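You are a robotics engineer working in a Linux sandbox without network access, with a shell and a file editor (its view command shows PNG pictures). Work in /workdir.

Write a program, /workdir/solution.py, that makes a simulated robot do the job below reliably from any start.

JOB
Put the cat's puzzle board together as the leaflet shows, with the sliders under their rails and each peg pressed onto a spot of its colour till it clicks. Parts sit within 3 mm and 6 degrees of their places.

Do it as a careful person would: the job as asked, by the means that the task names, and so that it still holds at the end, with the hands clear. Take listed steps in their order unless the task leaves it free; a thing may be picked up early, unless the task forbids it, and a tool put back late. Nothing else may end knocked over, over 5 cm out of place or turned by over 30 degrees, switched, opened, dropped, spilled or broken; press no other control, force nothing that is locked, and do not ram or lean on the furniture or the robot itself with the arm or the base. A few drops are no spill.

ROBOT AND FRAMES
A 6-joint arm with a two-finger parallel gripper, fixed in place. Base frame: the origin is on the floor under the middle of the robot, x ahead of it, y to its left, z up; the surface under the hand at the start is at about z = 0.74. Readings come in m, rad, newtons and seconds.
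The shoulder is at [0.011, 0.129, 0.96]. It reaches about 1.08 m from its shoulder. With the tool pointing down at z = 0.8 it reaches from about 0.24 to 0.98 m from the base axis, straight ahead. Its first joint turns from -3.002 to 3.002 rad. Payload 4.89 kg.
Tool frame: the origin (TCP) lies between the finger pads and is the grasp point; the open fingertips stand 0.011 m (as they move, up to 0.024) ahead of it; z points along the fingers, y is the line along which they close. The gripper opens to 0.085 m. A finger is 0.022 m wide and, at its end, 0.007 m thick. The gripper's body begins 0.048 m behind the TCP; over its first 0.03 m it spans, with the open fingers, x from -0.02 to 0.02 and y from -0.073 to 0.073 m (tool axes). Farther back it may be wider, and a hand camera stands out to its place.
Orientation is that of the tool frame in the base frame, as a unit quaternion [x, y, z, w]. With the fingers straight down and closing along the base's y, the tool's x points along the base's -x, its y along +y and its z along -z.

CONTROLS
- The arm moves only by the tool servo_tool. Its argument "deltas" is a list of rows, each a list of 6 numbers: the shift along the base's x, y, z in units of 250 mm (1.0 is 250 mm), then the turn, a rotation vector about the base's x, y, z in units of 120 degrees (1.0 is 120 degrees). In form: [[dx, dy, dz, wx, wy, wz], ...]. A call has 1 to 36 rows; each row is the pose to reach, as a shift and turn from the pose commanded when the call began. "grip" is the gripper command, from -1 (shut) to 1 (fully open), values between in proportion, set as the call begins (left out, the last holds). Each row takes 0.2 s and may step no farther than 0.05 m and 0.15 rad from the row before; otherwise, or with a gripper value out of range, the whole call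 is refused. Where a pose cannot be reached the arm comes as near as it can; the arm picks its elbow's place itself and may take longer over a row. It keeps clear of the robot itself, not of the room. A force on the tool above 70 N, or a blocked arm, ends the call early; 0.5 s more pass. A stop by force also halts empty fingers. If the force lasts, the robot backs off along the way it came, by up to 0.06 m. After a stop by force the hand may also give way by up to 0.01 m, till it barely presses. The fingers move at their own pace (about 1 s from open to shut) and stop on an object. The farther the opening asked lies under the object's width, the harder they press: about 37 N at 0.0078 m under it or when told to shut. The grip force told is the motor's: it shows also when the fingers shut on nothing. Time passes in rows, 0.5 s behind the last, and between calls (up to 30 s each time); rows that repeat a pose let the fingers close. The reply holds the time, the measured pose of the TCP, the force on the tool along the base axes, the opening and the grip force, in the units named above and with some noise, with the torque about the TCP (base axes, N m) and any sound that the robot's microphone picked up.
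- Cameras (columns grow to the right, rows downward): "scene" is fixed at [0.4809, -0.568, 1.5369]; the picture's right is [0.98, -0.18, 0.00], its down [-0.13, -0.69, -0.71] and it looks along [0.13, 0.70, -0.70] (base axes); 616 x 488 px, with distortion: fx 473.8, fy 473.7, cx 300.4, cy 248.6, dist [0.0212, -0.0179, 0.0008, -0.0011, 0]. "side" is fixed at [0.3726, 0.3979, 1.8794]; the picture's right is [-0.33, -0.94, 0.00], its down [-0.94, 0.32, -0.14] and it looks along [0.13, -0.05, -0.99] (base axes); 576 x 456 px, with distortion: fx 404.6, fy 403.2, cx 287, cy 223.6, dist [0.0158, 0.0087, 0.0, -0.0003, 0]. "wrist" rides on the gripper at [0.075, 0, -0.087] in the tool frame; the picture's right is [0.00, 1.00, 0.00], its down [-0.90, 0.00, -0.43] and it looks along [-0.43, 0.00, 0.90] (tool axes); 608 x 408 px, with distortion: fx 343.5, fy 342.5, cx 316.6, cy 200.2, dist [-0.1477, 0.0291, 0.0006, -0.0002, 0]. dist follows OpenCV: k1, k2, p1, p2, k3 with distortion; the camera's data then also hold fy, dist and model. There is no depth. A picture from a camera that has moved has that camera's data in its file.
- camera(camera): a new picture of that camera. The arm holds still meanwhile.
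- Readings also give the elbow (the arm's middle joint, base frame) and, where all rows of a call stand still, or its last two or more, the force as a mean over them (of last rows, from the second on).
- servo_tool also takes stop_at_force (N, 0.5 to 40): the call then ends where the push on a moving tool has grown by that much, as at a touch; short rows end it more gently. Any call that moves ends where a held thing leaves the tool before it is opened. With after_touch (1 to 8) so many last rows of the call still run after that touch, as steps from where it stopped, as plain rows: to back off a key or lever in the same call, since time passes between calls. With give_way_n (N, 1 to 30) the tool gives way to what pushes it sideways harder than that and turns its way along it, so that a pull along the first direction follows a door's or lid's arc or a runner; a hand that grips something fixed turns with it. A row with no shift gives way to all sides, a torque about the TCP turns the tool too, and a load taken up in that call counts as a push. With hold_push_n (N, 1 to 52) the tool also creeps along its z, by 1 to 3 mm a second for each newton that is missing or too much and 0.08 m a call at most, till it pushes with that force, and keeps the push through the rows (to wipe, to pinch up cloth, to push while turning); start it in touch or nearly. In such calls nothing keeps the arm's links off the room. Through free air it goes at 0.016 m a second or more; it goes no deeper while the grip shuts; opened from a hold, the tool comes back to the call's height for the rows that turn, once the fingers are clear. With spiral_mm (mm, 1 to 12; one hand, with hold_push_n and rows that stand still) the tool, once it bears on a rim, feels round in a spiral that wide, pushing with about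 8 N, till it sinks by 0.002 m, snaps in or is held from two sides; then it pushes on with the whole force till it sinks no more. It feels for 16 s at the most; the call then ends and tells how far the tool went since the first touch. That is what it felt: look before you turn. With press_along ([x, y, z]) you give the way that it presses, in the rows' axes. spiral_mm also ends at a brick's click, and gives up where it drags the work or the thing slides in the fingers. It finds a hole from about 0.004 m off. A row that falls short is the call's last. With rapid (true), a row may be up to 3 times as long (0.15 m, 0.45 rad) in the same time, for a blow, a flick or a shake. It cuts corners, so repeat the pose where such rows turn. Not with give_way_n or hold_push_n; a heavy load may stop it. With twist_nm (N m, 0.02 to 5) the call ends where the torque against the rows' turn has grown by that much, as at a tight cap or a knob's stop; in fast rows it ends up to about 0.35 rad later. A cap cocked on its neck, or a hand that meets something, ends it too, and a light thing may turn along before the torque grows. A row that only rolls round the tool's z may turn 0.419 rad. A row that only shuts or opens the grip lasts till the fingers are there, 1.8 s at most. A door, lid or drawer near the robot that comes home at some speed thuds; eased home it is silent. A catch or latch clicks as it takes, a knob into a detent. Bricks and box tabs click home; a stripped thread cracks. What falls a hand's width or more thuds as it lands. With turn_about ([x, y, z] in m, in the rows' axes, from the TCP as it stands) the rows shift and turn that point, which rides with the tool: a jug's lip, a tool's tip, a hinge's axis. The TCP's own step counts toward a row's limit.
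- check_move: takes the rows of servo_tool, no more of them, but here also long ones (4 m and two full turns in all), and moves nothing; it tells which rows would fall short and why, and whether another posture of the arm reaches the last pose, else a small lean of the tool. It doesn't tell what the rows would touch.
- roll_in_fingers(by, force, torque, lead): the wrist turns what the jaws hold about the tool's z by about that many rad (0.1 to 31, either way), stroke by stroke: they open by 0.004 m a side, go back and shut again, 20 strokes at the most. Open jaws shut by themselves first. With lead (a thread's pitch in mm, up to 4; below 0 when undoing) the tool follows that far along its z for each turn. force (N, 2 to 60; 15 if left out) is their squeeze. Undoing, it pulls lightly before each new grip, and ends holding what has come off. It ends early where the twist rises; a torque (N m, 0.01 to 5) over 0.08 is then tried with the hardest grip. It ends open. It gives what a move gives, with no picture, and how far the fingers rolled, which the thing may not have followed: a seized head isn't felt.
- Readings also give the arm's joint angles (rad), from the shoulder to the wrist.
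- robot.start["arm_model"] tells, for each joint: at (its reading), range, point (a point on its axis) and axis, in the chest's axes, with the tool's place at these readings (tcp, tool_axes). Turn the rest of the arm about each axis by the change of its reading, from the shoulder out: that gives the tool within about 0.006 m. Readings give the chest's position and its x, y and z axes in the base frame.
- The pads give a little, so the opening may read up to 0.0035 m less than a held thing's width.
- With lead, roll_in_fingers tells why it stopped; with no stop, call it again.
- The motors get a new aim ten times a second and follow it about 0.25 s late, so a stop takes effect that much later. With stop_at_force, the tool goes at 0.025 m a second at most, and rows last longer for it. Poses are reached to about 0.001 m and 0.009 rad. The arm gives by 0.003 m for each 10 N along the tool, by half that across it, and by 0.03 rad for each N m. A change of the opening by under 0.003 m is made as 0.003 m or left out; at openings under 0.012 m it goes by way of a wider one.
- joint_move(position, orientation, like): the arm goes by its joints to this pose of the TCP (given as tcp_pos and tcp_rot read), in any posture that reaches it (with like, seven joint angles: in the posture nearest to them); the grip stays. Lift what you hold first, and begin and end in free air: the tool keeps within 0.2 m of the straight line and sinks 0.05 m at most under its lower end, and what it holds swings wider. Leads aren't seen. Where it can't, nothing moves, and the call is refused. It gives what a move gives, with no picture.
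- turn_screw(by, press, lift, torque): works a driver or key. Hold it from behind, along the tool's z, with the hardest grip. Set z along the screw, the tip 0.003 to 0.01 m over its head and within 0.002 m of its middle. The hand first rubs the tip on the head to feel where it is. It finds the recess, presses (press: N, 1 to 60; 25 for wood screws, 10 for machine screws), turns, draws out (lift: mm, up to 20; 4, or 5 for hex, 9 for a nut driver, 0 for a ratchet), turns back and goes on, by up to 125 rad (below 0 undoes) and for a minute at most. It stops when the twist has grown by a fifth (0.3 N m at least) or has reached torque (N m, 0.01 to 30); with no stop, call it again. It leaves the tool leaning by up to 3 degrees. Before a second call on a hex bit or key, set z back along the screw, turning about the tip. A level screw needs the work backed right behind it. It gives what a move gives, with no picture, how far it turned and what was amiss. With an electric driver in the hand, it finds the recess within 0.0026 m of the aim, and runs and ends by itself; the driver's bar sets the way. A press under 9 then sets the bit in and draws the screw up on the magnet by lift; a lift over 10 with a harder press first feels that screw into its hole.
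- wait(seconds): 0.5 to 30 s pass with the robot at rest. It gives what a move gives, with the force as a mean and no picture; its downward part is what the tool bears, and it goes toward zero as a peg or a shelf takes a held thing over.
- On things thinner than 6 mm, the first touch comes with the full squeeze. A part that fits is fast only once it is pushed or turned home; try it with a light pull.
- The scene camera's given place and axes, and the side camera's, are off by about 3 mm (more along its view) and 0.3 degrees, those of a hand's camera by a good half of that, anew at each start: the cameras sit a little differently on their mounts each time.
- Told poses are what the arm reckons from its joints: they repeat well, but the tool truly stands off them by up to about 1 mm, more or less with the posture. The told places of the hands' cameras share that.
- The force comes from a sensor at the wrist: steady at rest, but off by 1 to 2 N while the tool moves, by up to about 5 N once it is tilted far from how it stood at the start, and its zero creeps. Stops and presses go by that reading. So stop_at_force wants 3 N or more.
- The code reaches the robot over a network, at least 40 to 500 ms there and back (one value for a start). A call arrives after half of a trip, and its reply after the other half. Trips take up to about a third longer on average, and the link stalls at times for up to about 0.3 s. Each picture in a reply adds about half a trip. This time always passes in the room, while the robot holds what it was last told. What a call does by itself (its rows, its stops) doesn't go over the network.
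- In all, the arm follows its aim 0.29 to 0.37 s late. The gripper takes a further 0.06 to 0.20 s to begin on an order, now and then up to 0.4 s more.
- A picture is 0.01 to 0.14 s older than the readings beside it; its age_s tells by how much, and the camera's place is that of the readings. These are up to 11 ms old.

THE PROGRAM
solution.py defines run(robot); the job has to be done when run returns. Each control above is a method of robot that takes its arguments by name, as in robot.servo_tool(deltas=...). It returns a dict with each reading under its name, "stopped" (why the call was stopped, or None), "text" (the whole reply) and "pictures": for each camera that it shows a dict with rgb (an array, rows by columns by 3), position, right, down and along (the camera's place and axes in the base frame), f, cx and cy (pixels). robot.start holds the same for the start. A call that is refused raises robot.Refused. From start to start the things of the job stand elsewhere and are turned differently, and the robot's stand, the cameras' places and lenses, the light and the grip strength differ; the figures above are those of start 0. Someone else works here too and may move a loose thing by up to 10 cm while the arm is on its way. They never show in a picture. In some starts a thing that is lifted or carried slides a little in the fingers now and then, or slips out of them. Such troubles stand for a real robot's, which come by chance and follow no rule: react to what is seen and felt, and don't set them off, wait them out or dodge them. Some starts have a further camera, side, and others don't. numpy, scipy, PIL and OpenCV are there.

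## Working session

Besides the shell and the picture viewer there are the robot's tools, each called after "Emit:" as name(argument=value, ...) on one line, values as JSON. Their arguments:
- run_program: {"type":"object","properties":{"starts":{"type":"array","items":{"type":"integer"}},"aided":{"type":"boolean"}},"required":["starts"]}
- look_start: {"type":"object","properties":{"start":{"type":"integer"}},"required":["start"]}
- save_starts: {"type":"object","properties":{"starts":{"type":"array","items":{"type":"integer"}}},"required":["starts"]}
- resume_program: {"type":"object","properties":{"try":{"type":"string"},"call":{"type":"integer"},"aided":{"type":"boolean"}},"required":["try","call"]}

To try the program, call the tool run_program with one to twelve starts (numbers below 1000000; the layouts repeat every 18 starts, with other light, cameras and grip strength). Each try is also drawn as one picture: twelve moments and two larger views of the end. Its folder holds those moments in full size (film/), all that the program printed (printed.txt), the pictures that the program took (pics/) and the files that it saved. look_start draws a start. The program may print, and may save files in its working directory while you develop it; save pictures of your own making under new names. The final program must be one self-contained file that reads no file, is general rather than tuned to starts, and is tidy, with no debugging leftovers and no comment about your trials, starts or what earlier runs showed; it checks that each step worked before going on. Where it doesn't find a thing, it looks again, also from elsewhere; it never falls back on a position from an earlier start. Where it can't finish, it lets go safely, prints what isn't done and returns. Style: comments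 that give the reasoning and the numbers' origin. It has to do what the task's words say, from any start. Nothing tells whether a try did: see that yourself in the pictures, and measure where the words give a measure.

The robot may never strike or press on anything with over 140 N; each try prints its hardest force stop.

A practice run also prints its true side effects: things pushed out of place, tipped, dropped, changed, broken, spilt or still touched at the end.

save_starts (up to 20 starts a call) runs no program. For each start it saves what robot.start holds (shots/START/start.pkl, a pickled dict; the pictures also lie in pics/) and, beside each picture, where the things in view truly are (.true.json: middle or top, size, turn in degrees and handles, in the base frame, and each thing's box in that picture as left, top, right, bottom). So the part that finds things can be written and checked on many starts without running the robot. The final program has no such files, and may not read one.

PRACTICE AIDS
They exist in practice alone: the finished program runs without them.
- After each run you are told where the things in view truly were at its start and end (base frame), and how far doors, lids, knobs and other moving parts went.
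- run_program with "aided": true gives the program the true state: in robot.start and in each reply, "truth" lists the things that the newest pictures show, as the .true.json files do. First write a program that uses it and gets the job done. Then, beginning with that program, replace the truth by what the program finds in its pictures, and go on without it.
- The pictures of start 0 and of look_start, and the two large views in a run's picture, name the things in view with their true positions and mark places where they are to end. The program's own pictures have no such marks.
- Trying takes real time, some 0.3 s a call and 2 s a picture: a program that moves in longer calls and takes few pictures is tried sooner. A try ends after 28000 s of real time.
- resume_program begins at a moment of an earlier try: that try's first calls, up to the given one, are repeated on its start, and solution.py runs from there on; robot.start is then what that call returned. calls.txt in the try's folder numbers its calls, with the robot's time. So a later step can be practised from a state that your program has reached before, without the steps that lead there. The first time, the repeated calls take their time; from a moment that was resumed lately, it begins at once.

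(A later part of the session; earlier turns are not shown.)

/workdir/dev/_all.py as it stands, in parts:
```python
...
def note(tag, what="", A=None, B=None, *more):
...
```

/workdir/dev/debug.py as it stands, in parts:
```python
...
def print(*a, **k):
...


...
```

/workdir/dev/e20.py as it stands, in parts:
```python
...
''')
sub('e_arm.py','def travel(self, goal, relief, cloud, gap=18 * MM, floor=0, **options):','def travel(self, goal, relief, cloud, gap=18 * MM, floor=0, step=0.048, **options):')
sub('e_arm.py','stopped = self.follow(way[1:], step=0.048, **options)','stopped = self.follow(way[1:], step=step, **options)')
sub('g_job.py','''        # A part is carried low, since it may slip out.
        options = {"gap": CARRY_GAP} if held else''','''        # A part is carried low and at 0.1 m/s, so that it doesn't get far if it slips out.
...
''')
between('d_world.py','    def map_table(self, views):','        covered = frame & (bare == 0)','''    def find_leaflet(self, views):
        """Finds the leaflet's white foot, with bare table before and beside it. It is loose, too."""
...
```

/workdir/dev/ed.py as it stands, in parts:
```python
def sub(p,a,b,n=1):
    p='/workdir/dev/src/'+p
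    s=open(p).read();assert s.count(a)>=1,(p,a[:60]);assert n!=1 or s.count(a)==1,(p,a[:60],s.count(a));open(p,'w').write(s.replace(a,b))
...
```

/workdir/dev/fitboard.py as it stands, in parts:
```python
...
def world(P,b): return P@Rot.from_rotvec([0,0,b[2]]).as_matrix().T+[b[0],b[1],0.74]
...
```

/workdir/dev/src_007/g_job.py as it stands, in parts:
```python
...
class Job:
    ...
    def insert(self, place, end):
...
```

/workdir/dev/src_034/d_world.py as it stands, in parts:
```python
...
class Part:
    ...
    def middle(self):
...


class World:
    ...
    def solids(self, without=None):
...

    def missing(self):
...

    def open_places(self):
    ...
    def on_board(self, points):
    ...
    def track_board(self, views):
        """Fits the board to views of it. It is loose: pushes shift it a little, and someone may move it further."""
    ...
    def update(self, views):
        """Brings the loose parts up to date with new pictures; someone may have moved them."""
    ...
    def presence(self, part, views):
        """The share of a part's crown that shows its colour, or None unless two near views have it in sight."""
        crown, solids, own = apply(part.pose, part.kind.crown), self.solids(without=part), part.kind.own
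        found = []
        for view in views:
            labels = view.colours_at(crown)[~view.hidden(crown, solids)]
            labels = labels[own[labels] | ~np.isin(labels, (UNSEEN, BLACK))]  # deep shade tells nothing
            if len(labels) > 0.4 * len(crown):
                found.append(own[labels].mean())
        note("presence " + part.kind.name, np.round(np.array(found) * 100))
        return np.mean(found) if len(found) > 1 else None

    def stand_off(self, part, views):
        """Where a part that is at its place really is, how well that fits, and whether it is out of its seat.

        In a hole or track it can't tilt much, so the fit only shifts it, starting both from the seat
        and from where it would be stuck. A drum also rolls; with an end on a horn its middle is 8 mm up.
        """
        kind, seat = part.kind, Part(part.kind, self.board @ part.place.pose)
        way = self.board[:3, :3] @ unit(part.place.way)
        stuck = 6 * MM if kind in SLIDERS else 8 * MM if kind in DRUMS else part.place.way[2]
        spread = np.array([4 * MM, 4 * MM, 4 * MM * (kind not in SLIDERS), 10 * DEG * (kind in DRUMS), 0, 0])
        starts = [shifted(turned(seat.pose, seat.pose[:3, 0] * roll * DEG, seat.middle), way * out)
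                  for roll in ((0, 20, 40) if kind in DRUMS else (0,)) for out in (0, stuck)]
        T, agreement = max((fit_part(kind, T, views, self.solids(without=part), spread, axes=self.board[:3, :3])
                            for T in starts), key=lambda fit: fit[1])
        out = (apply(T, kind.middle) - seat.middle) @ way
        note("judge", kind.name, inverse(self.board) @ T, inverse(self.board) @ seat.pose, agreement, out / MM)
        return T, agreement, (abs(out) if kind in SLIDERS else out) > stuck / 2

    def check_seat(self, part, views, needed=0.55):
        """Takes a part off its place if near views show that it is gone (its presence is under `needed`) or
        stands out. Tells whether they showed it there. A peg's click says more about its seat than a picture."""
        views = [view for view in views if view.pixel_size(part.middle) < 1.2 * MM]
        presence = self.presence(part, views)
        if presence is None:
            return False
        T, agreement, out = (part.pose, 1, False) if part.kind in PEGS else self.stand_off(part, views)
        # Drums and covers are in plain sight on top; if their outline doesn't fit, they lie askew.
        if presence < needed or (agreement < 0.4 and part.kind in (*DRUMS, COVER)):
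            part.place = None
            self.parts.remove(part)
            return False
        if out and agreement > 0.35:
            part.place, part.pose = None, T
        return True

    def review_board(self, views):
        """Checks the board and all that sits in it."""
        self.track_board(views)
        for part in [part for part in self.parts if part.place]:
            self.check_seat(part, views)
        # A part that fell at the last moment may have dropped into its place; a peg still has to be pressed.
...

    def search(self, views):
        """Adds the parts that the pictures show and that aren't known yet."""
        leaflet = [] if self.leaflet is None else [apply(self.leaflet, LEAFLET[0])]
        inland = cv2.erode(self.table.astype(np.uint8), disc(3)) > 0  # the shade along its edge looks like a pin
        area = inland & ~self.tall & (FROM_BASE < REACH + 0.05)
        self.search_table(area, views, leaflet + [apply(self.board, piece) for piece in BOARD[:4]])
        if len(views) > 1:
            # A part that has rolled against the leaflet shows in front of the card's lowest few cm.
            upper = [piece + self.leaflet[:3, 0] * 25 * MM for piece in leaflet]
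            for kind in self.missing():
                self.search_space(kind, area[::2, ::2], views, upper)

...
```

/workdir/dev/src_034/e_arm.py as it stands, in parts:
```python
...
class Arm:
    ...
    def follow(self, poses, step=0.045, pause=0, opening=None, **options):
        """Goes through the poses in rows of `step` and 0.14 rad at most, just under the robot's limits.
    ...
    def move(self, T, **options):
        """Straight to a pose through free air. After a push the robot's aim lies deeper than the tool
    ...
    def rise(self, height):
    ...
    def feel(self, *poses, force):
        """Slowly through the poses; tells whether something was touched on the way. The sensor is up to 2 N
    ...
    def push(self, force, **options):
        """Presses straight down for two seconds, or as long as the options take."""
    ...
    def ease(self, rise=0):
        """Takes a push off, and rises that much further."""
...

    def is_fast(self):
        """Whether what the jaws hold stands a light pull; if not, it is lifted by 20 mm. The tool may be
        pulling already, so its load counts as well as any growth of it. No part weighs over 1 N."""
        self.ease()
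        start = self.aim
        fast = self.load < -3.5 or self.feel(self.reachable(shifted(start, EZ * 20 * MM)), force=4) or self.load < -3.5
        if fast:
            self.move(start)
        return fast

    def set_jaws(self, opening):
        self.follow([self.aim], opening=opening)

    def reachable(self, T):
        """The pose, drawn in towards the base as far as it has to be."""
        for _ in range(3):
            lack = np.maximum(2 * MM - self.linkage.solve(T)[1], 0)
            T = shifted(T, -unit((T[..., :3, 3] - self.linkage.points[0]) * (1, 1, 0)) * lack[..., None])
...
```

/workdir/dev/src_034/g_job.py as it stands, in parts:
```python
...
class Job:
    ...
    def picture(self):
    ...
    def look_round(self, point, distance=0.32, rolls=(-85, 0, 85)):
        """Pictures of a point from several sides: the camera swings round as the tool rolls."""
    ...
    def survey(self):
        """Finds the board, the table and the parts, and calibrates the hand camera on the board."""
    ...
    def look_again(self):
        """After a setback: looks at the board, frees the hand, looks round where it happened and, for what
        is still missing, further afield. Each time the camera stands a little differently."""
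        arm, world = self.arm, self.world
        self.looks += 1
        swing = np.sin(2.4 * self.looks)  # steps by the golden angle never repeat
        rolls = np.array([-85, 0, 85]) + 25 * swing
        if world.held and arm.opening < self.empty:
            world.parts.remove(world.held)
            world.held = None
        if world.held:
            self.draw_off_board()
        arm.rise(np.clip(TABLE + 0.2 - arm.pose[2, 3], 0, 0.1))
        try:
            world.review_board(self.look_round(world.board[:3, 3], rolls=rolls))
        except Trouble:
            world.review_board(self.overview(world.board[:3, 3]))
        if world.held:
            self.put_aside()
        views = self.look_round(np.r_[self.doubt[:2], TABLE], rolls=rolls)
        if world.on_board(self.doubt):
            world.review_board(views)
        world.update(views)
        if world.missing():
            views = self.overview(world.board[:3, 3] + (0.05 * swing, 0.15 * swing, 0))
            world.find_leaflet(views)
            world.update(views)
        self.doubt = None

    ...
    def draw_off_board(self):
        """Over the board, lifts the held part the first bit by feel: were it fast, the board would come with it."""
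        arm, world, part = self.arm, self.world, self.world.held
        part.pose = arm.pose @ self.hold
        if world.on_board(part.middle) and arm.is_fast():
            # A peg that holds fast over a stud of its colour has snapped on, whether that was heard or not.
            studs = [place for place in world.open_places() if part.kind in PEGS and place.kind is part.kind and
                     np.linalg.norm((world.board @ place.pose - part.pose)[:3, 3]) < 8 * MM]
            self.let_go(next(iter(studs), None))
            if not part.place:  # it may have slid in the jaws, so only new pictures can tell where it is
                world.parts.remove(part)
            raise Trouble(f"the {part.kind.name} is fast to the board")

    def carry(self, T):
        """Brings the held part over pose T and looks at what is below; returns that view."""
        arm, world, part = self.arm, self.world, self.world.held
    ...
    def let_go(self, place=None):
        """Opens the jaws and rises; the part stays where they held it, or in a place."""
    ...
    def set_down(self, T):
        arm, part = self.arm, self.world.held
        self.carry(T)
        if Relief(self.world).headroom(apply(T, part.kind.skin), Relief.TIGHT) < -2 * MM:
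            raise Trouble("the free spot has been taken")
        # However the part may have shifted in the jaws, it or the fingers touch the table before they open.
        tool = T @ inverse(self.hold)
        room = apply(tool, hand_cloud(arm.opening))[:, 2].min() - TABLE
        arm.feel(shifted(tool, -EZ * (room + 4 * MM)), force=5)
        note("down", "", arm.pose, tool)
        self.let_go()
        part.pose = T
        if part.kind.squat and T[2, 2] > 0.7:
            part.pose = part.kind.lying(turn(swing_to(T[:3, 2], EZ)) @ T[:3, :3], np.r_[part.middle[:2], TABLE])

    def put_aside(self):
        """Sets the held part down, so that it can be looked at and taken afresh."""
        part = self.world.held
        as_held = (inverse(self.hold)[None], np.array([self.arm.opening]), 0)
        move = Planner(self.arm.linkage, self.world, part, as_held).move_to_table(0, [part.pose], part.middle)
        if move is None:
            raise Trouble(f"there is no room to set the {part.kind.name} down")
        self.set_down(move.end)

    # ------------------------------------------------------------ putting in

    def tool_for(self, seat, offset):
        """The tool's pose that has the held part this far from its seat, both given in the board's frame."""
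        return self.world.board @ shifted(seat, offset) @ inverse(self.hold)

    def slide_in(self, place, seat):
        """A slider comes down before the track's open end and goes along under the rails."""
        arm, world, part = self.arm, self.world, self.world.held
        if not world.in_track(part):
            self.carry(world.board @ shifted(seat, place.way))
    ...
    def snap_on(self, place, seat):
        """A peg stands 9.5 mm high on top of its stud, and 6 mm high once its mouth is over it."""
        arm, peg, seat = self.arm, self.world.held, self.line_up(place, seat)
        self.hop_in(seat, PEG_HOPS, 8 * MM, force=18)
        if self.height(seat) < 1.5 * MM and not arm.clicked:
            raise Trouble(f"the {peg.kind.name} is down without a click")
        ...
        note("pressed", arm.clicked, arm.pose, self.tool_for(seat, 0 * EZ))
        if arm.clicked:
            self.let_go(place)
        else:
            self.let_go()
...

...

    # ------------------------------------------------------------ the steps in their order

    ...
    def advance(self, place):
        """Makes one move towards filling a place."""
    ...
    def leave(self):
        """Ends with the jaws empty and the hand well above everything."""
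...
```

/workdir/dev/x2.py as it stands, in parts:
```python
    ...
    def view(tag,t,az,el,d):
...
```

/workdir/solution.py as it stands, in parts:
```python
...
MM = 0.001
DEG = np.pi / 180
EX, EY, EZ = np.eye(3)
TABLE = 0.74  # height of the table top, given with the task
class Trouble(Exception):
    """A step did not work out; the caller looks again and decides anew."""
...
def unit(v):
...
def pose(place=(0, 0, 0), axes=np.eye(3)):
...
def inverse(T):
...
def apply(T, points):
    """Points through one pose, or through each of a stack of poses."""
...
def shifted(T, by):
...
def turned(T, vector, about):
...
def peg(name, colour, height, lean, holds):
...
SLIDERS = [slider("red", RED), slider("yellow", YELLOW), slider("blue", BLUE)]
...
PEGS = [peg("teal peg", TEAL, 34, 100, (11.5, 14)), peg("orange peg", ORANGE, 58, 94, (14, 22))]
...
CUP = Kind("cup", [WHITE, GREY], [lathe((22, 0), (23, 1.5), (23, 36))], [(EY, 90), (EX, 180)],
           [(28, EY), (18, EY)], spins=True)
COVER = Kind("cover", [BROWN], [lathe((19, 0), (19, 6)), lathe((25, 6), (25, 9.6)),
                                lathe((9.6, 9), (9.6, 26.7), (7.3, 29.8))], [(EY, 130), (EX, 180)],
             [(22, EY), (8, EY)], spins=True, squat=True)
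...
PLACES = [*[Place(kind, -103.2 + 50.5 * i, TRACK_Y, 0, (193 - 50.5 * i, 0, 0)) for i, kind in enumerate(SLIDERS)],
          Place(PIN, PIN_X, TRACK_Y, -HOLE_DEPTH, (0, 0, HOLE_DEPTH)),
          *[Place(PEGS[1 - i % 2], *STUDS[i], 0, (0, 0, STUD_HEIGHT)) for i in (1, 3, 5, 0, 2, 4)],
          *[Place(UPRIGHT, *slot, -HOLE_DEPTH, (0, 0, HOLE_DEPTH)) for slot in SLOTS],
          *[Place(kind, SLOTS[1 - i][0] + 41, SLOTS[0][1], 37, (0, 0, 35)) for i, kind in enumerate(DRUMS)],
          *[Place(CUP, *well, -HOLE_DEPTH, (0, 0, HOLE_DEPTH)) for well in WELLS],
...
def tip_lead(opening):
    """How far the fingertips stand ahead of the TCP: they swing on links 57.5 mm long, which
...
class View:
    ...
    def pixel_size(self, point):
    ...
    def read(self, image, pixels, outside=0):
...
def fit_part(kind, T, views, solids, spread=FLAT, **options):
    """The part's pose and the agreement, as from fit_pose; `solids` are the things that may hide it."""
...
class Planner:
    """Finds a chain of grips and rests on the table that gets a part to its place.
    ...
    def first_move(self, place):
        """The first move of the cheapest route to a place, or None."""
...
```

View /workdir/dev/v/m4006.png

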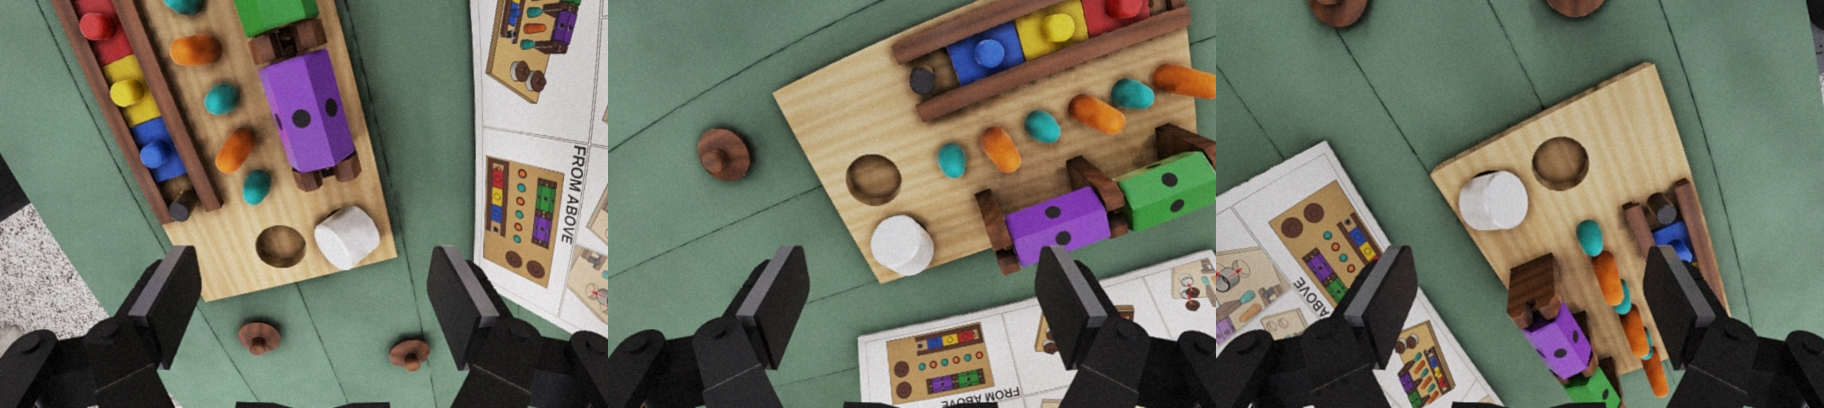

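```bash
cd /workdir/dev; cat ed.py; python - <<'E'
import sys; sys.path.insert(0,'/workdir/dev')
from ed import *
import re
def rep(f,a,b):
    p='/workdir/dev/src/'+f; s=open(p).read(); assert s.count(a)==1,(f,a,s.count(a)); open(p,'w').write(s.replace(a,b))
def span(f,a,b,new):
    p='/workdir/dev/src/'+f; s=open(p).read(); i=s.index(a); j=s.index(b,i); open(p,'w').write(s[:i]+new+s[j:])

rep('d_world.py','''            labels = labels[own[labels] | ~np.isin(labels, (UNSEEN, BLACK))]  # deep shade tells nothing
''','''            # Deep shade tells nothing; nor does a neighbour's bright colour, which swallows any sliver beside it.
            labels = labels[own[labels] | np.isin(labels, (BENCH, WOOD, BROWN, WHITE, GREY))]
''')
span('d_world.py','    def stand_off(','    def search(self','''    def stand_off(self, part, views):
        """Where a part that is at its place really is, how well that fits, and whether it is out of its seat
        by more than the 3 mm that the task allows.

        In a hole or track it can't tilt much, so the fit only shifts it, starting both from the seat
        and from where it would be stuck. A drum also rolls; with an end on a horn its middle is 8 mm up.
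        """
        kind, seat = part.kind, Part(part.kind, self.board @ part.place.pose)
        way = self.board[:3, :3] @ unit(part.place.way)
        stuck = 6 * MM if kind in SLIDERS else 8 * MM if kind in DRUMS else part.place.way[2]
        spread = np.array([4 * MM, 4 * MM, 4 * MM * (kind not in SLIDERS), 10 * DEG * (kind in DRUMS), 0, 0])
        starts = [shifted(turned(seat.pose, seat.pose[:3, 0] * roll * DEG, seat.middle), way * out)
                  for roll in ((0, 20, 40) if kind in DRUMS else (0,)) for out in (0, stuck)]
        T, agreement = max((fit_part(kind, T, views, self.solids(without=part), spread, axes=self.board[:3, :3])
                            for T in starts), key=lambda fit: fit[1])
        out = (apply(T, kind.middle) - seat.middle) @ way
        note("judge", kind.name, inverse(self.board) @ T, inverse(self.board) @ seat.pose, agreement, out / MM)
        return T, agreement, (abs(out) if kind in SLIDERS else out) > 3 * MM

    def check_seat(self, part, views, fell=False):
        """Takes a part off its place if near views show that it is gone, lies askew or stands out.

        One that may have fallen there has to prove that it sits; one that was felt going in stays unless
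        the views speak against it. A peg's click says more about its seat than a picture.
        """
        kind, views = part.kind, [view for view in views if view.pixel_size(part.middle) < 1.2 * MM]
        presence = self.presence(part, views)
        if presence is None and not fell:
            return
        if presence is not None and presence > (0.7 if fell else 0.25 if kind in PEGS else 0.55):
            T, agreement, out = (part.pose, 1, False) if kind in PEGS else self.stand_off(part, views)
            if out and agreement > (0.35 if kind in SLIDERS else 0.6):
                part.place, part.pose = None, T
                return
            # Drums, cups and covers are in plain sight; if their outline doesn't fit, they lie askew.
            if not out if agreement > 0.42 else not (fell or kind in (*DRUMS, CUP, COVER)):
                return
        part.place = None
        self.parts.remove(part)

    def review_board(self, views):
        """Checks the board and all that sits in it."""
        self.track_board(views)
        # A part that fell at the last moment may have dropped into its place; a peg still has to be pressed.
        for place in self.open_places():
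            part = Part(place.kind, self.board @ place.pose, place)
            vacant = all(np.linalg.norm(other.middle - part.middle) > 12 * MM for other in self.parts)
            if vacant and place.kind in self.missing():
                self.parts.append(part)
                self.check_seat(part, views, fell=True)
                if part.kind in PEGS:
                    part.place = None
        if not self.missing():  # a part that is unaccounted for may be lying on top of others
            for part in [part for part in self.parts if part.place]:
                self.check_seat(part, views)

''')
span('e_arm.py','    def is_fast(','    def set_jaws(','''    def is_fast(self):
        """Whether what the jaws hold is fixed to the board; if not, it ends up lifted by 20 mm.

        A part that only rubs in its hole comes free within some 5 mm, while the board's weight (5 N at
        the least, at its end) stays on the tool. No part weighs over 1 N.
        """
        self.ease()
        start = self.aim
        clear = self.reachable(shifted(start, EZ * 20 * MM))
        if self.load > -3.5 and not self.feel(clear, force=4) and self.load > -3.5:
            return False
        self.follow([shifted(self.aim, EZ * 9 * MM)], step=3 * MM, pause=2)
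        fast = self.load < -3.5
        self.move(start if fast else clear, step=5 * MM)
        return fast

''')
rep('g_job.py','''        if world.on_board(self.doubt):
            world.review_board(views)
        world.update(views)
''','''        world.update(views)
        if world.on_board(self.doubt):
            world.review_board(views)
''')
span('g_job.py','            # A peg that holds fast over a stud','            raise Trouble(f"the {part.kind.name} is fast','''            studs = [place for place in world.open_places() if part.kind in PEGS and place.kind is part.kind and
                     np.linalg.norm((world.board @ place.pose - part.pose)[:3, 3]) < 12 * MM]
            self.let_go()
            # A peg that holds fast and is right down on a stud of its colour has snapped on, heard or not.
            if studs and self.press(part, studs[0]):
                part.place = studs[0]
            else:  # it may have slid in the jaws, so only new pictures can tell where it is
                world.parts.remove(part)
''')
span('g_job.py','        if arm.clicked:\n            self.let_go(place)','    # ------------------------------------------------------------ the steps','''        self.let_go()
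        if not arm.clicked:
            self.press(peg, place)
        if arm.clicked:  # a peg that was pressed aslant may only snap as the push comes off
            peg.place, peg.pose = place, self.world.board @ place.pose

    def press(self, peg, place):
        """Presses on a peg's head with the shut fingers, which can't slide down it as the open ones do.
        Tells whether the head is then as low as that of a seated peg."""
        arm, axes = self.arm, self.arm.aim[:3, :3]
        peg.pose = self.world.board @ place.pose
        tool = pose(apply(peg.pose, EZ * peg.kind.height) - axes[:, 2] * tip_lead(0), axes)
        arm.move(shifted(tool, EZ * 25 * MM))
        arm.set_jaws(0)
        arm.feel(shifted(tool, -EZ * 5 * MM), force=6)
        note("head", "", arm.pose, tool)
        if arm.pose[2, 3] > tool[2, 3] - 2 * MM:  # any lower, and there is no peg under them
            arm.push(52)  # the most that the robot holds; a push fit may take 45 N
        note("head pressed", arm.clicked, arm.pose, tool)
        down = abs(arm.pose[2, 3] - tool[2, 3]) < 2 * MM
        arm.rise(25 * MM)
        return down

''')
E
cat > harness_cup.py <<'E'


def run(robot):
    job = Job(robot)
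    job.survey()
    w = job.world
    cups = sorted((p for p in w.parts if p.kind is CUP), key=lambda p: np.linalg.norm(p.middle[:2]))
    wells = [p for p in PLACES if p.kind is CUP]
    cup = cups[0]
    w.parts.remove(cups[1])
    job.look_round(np.r_[cup.middle[:2], TABLE])
    cup.pose = turned(cup.pose, cup.pose[:3, 0] * np.pi, cup.middle)
    job.choose = lambda place: (cup, Planner(job.arm.linkage, w, cup).first_move(place))
    for k in range(7):
        try:
            job.advance(wells[0])
        except Trouble as why:
            print("Setback:", why)
            if cup not in w.parts or w.held:
                break
        job.look_round(np.r_[cup.middle[:2], TABLE], rolls=(-95, -10, 75))
        if cup.place:
            break
    job.leave()
E
./build.sh; cat harness_cup.py >> ../solution.py
```

```text
def sub(p,a,b,n=1):
    p='/workdir/dev/src/'+p
    s=open(p).read();assert s.count(a)>=1,(p,a[:60]);assert n!=1 or s.count(a)==1,(p,a[:60],s.count(a));open(p,'w').write(s.replace(a,b))
def between(p,a,b,new):
    p='/workdir/dev/src/'+p
    s=open(p).read();i=s.index(a);j=s.index(b,i);open(p,'w').write(s[:i]+new+s[j:])
2001 ../solution.py
```

Emit:
run_program(starts=[116,287,4006,306,304], aided=true)

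```text
start 116: the program crashed; ended at 46 s after 19 calls; force stops 0; side effects: none; picture: runs/039_start116/film.png
truly, at the start (base frame, m): puzzle board middle [0.849, 0.036, 0.758], turned -94.0 degrees; red slider middle [0.752, -0.304, 0.753], turned -113.0 degrees; yellow slider middle [0.587, -0.381, 0.753], turned 120.0 degrees; blue slider middle [0.669, -0.35, 0.753], turned 165.0 degrees; stop pin middle [0.614, -0.081, 0.761], turned -91.0 degrees; notched upright middle [0.678, 0.2, 0.782], turned 61.0 degrees; notched upright middle [0.959, 0.456, 0.782], turned -8.0 degrees; notched upright middle [0.903, 0.325, 0.782], turned 50.0 degrees; green treat drum middle [0.685, 0.451, 0.759], turned 60.0 degrees; purple treat drum middle [0.878, 0.417, 0.759], turned 83.0 degrees; treat cup middle [0.57, 0.162, 0.758], turned -167.0 degrees; cup cover middle [0.832, -0.238, 0.755], turned 57.0 degrees; treat cup middle [0.768, 0.348, 0.758], turned -167.0 degrees; cup cover middle [1.026, -0.228, 0.755], turned -155.0 degrees; tall orange peg middle [0.678, -0.107, 0.75], turned -156.0 degrees; short teal peg middle [0.747, -0.184, 0.75], turned -54.0 degrees
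truly, at the end (base frame, m): puzzle board middle [0.849, 0.036, 0.758], turned -94.0 degrees; red slider middle [0.752, -0.304, 0.753], turned -113.0 degrees; yellow slider middle [0.587, -0.381, 0.753], turned 120.0 degrees; blue slider middle [0.669, -0.35, 0.753], turned 165.0 degrees; stop pin middle [0.614, -0.081, 0.761], turned -91.0 degrees; notched upright middle [0.678, 0.2, 0.782], turned 61.0 degrees; notched upright middle [0.959, 0.456, 0.782], turned -8.0 degrees; notched upright middle [0.903, 0.325, 0.782], turned 50.0 degrees; green treat drum middle [0.685, 0.451, 0.759], turned 60.0 degrees; purple treat drum middle [0.878, 0.417, 0.759], turned 83.0 degrees; treat cup middle [0.57, 0.162, 0.758], turned -167.0 degrees; cup cover middle [0.832, -0.238, 0.755], turned 57.0 degrees; treat cup middle [0.768, 0.348, 0.758], turned -167.0 degrees; cup cover middle [1.026, -0.228, 0.755], turned -155.0 degrees; tall orange peg middle [0.678, -0.107, 0.75], turned -156.0 degrees; short teal peg middle [0.747, -0.184, 0.75], turned -54.0 degrees
Traceback (most recent call last):
  File "solution.py", line 2011, in run
    w.parts.remove(cups[1])
                   ~~~~^^^
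IndexError: list index out of range

start 287: the program ran to its end; ended at 186 s after 95 calls; force stops 0; side effects: none; picture: runs/039_start287/film.png
truly, at the start (base frame, m): puzzle board middle [0.672, 0.011, 0.758], turned -100.0 degrees; red slider middle [0.572, -0.602, 0.753], turned -9.0 degrees; yellow slider middle [0.481, -0.232, 0.753], turned 71.0 degrees; blue slider middle [0.827, -0.325, 0.753], turned 94.0 degrees; stop pin middle [0.743, -0.351, 0.761], turned 134.0 degrees; notched upright middle [0.614, 0.228, 0.782], turned 100.0 degrees; notched upright middle [0.676, 0.351, 0.782], turned -57.0 degrees; notched upright middle [0.897, 0.373, 0.782], turned 5.0 degrees; green treat drum middle [0.89, 0.156, 0.759], turned 45.0 degrees; purple treat drum middle [0.494, 0.11, 0.759], turned 113.0 degrees; treat cup middle [0.551, 0.338, 0.758], turned -81.0 degrees; cup cover middle [0.708, -0.269, 0.755], turned -127.0 degrees; treat cup middle [0.545, 0.247, 0.758], turned -97.0 degrees; cup cover middle [0.644, -0.444, 0.755], turned 104.0 degrees; tall orange peg middle [0.624, -0.24, 0.75], turned -30.0 degrees; short teal peg middle [0.831, -0.429, 0.75], turned -167.0 degrees
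truly, at the end (base frame, m):

start 4006: the program ran to its end; ended at 197 s after 91 calls; force stops 0; side effects: none; picture: runs/039_start4006/film.png
truly, at the start (base frame, m): puzzle board middle [0.79, 0.0, 0.758], turned -90.0 degrees; red slider middle [0.833, -0.508, 0.753], turned -101.0 degrees; yellow slider middle [0.615, -0.212, 0.753], turned -72.0 degrees; blue slider middle [1.039, -0.406, 0.753], turned -120.0 degrees; stop pin middle [0.819, -0.201, 0.761], turned -172.0 degrees; notched upright middle [0.581, 0.077, 0.782], turned -59.0 degrees; notched upright middle [0.868, 0.221, 0.782], turned -129.0 degrees; notched upright middle [0.804, 0.301, 0.782], turned -36.0 degrees; green treat drum middle [0.988, 0.317, 0.759], turned 35.0 degrees; purple treat drum middle [0.725, 0.226, 0.759], turned -20.0 degrees; treat cup middle [0.62, 0.163, 0.758], turned -177.0 degrees; cup cover middle [0.879, -0.319, 0.755], turned 15.0 degrees; treat cup middle [0.625, 0.347, 0.758], turned -27.0 degrees; cup cover middle [0.716, -0.238, 0.755], turned -89.0 degrees; tall orange peg middle [0.931, -0.127, 0.75], turned -86.0 degrees; short teal peg middle [0.604, -0.125, 0.75], turned -124.0 degrees
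truly, at the end (base frame, m): puzzle board middle [0.79, 0.0, 0.758], turned -90.0 degrees; red slider middle [0.833, -0.508, 0.753], turned -101.0 degrees; yellow slider middle [0.615, -0.212, 0.753], turned -72.0 degrees; blue slider middle [1.039, -0.406, 0.753], turned -120.0 degrees; stop pin middle [0.819, -0.201, 0.761], turned -172.0 degrees; notched upright middle [0.581, 0.077, 0.782], turned -59.0 degrees; notched upright middle [0.868, 0.221, 0.782], turned -129.0 degrees; notched upright middle [0.804, 0.301, 0.782], turned -36.0 degrees; green treat drum middle [0.988, 0.317, 0.759], turned 35.0 degrees; purple treat drum middle [0.725, 0.226, 0.759], turned -20.0 degrees; treat cup middle [0.849, -0.117, 0.774], turned 157.0 degrees; cup cover middle [0.879, -0.319, 0.755], turned 15.0 degrees; treat cup middle [0.625, 0.347, 0.758], turned -27.0 degrees; cup cover middle [0.716, -0.238, 0.755], turned -89.0 degrees; tall orange peg middle [0.931, -0.127, 0.75], turned -86.0 degrees; short teal peg middle [0.604, -0.125, 0.75], turned -124.0 degrees

start 306: the program ran to its end; ended at 179 s after 89 calls; force stops 0; side effects: none; picture: runs/039_start306/film.png
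truly, at the start (base frame, m): puzzle board middle [0.756, 0.275, 0.758], turned 95.0 degrees; red slider middle [0.635, -0.235, 0.753], turned 100.0 degrees; yellow slider middle [0.592, -0.073, 0.753], turned -174.0 degrees; blue slider middle [0.534, 0.01, 0.753], turned 111.0 degrees; stop pin middle [0.561, 0.211, 0.761], turned -42.0 degrees; notched upright middle [0.777, 0.519, 0.782], turned 13.0 degrees; notched upright middle [0.833, 0.574, 0.782], turned -147.0 degrees; notched upright middle [0.68, 0.526, 0.782], turned -60.0 degrees; green treat drum middle [0.6, 0.543, 0.759], turned -66.0 degrees; purple treat drum middle [0.668, 0.645, 0.759], turned -11.0 degrees; treat cup middle [0.589, 0.363, 0.758], turned -66.0 degrees; cup cover middle [0.681, -0.024, 0.755], turned -8.0 degrees; treat cup middle [0.51, 0.659, 0.758], turned -171.0 degrees; cup cover middle [0.556, 0.115, 0.755], turned -109.0 degrees; tall orange peg middle [0.824, 0.049, 0.75], turned -28.0 degrees; short teal peg middle [0.777, -0.183, 0.75], turned -145.0 degrees
truly, at the end (base frame, m): puzzle board middle [0.756, 0.275, 0.758], turned 95.0 degrees; red slider middle [0.635, -0.235, 0.753], turned 100.0 degrees; yellow slider middle [0.592, -0.073, 0.753], turned -174.0 degrees; blue slider middle [0.534, 0.01, 0.753], turned 111.0 degrees; stop pin middle [0.561, 0.211, 0.761], turned -42.0 degrees; notched upright middle [0.777, 0.519, 0.782], turned 13.0 degrees; notched upright middle [0.833, 0.574, 0.782], turned -147.0 degrees; notched upright middle [0.68, 0.526, 0.782], turned -60.0 degrees; green treat drum middle [0.6, 0.543, 0.759], turned -66.0 degrees; purple treat drum middle [0.668, 0.645, 0.759], turned -11.0 degrees; treat cup middle [0.681, 0.386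, 0.775], turned -75.0 degrees; cup cover middle [0.681, -0.024, 0.755], turned -8.0 degrees; treat cup middle [0.51, 0.659, 0.758], turned -171.0 degrees; cup cover middle [0.556, 0.115, 0.755], turned -109.0 degrees; tall orange peg middle [0.824, 0.049, 0.75], turned -28.0 degrees; short teal peg middle [0.777, -0.183, 0.75], turned -145.0 degrees

start 304: the program ran to its end; ended at 212 s after 94 calls; force stops 0; side effects: none; picture: runs/039_start304/film.png
truly, at the start (base frame, m): puzzle board middle [0.766, 0.045, 0.758], turned 1.0 degrees; red slider middle [0.655, -0.271, 0.753], turned -162.0 degrees; yellow slider middle [0.673, -0.442, 0.753], turned -68.0 degrees; blue slider middle [0.845, -0.413, 0.753], turned 127.0 degrees; stop pin middle [0.868, -0.342, 0.761], turned 70.0 degrees; notched upright middle [0.889, 0.415, 0.782], turned -27.0 degrees; notched upright middle [0.859, 0.255, 0.782], turned 92.0 degrees; notched upright middle [0.656, 0.379, 0.782], turned 105.0 degrees; green treat drum middle [0.793, 0.4, 0.759], turned -10.0 degrees; purple treat drum middle [0.746, 0.212, 0.759], turned -26.0 degrees; treat cup middle [0.632, 0.239, 0.758], turned 26.0 degrees; cup cover middle [1.013, -0.303, 0.755], turned 150.0 degrees; treat cup middle [0.767, 0.297, 0.758], turned 169.0 degrees; cup cover middle [0.738, -0.241, 0.755], turned -101.0 degrees; tall orange peg middle [0.689, -0.15, 0.75], turned -30.0 degrees; short teal peg middle [0.917, -0.326, 0.75], turned 61.0 degrees
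truly, at the end (base frame, m):
```

```bash
cd /workdir; ls; ls dev dev/src; wc -l dev/src/*.py; cat dev/build.sh; ls runs | tail -20
```

```text
dev
pics
runs
shots
solution.py
start0
dev:
_all.py
before_tidy.py
board.pkl
build.sh
colours.py
debug.py
e20.py
e21.py
e22.py
e23.py
e24.py
e30.py
e31.py
e32.py
e33.py
ed.py
ends.py
final_021.py
final_034.py
fitboard.py
geo.py
h1.py
harness_cup.py
harness_look.py
held.py
keep4006
keep77777
lib.py
ls_truth.py
meas.py
mk_resume.py
moved.py
pix.pkl
pix.py
rect.py
rep.py
shapes_fit.py
solution_010.py
src
src_007
src_008
src_009
src_010
src_015
src_020
src_021
src_022
src_034
t0.py
t021.txt
t034.txt
t1.py
t10.py
t11.py
t12.py
t13.py
t14.py
t15.py
t16.py
t17.py
t18.py
t19.py
t2.py
t20.py
t21.py
t22.py
t3.py
t30.py
t31.py
t32.py
t33.py
t4.py
t40.py
t41.py
t42.py
t43.py
t44.py
t45.py
t46.py
t47.out
t47.py
t48.py
t49.py
t5.py
t50.py
t6.py
t7.py
t8.py
t9.py
tidy1.py
tr.py
v
world10.pkl
world12.pkl
world13.pkl
world14.pkl
world16.pkl
world17.pkl
world2.pkl
world4.pkl
world5.pkl
world6.pkl
world7.pkl
world9.pkl
x1.py
x2.py
x3.py
x4.py
xlib.py

dev/src:
a_geometry.py
b_shapes.py
c_vision.py
d_world.py
e_arm.py
f_plan.py
g_job.py
    90 dev/src/a_geometry.py
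   272 dev/src/b_shapes.py
   322 dev/src/c_vision.py
   383 dev/src/d_world.py
   207 dev/src/e_arm.py
   201 dev/src/f_plan.py
   438 dev/src/g_job.py
  1913 total
#!/bin/sh
cd /workdir/dev
if [ "$1" = final ]; then cat src/*.py | grep -v '^ *note(' > ../solution.py; else cat src/*.py debug.py > ../solution.py; fi
python -c "import ast;ast.parse(open('/workdir/solution.py').read())" && wc -l ../solution.py
035_start313
035_start314
035_start315
035_start316
035_start317
035_start4006
035_start50125
035_start600231
035_start77777
035_start8421
035_start901234
036_start77777
037_start4006
037_start77777
038_start4006
039_start116
039_start287
039_start304
039_start306
039_start4006
```

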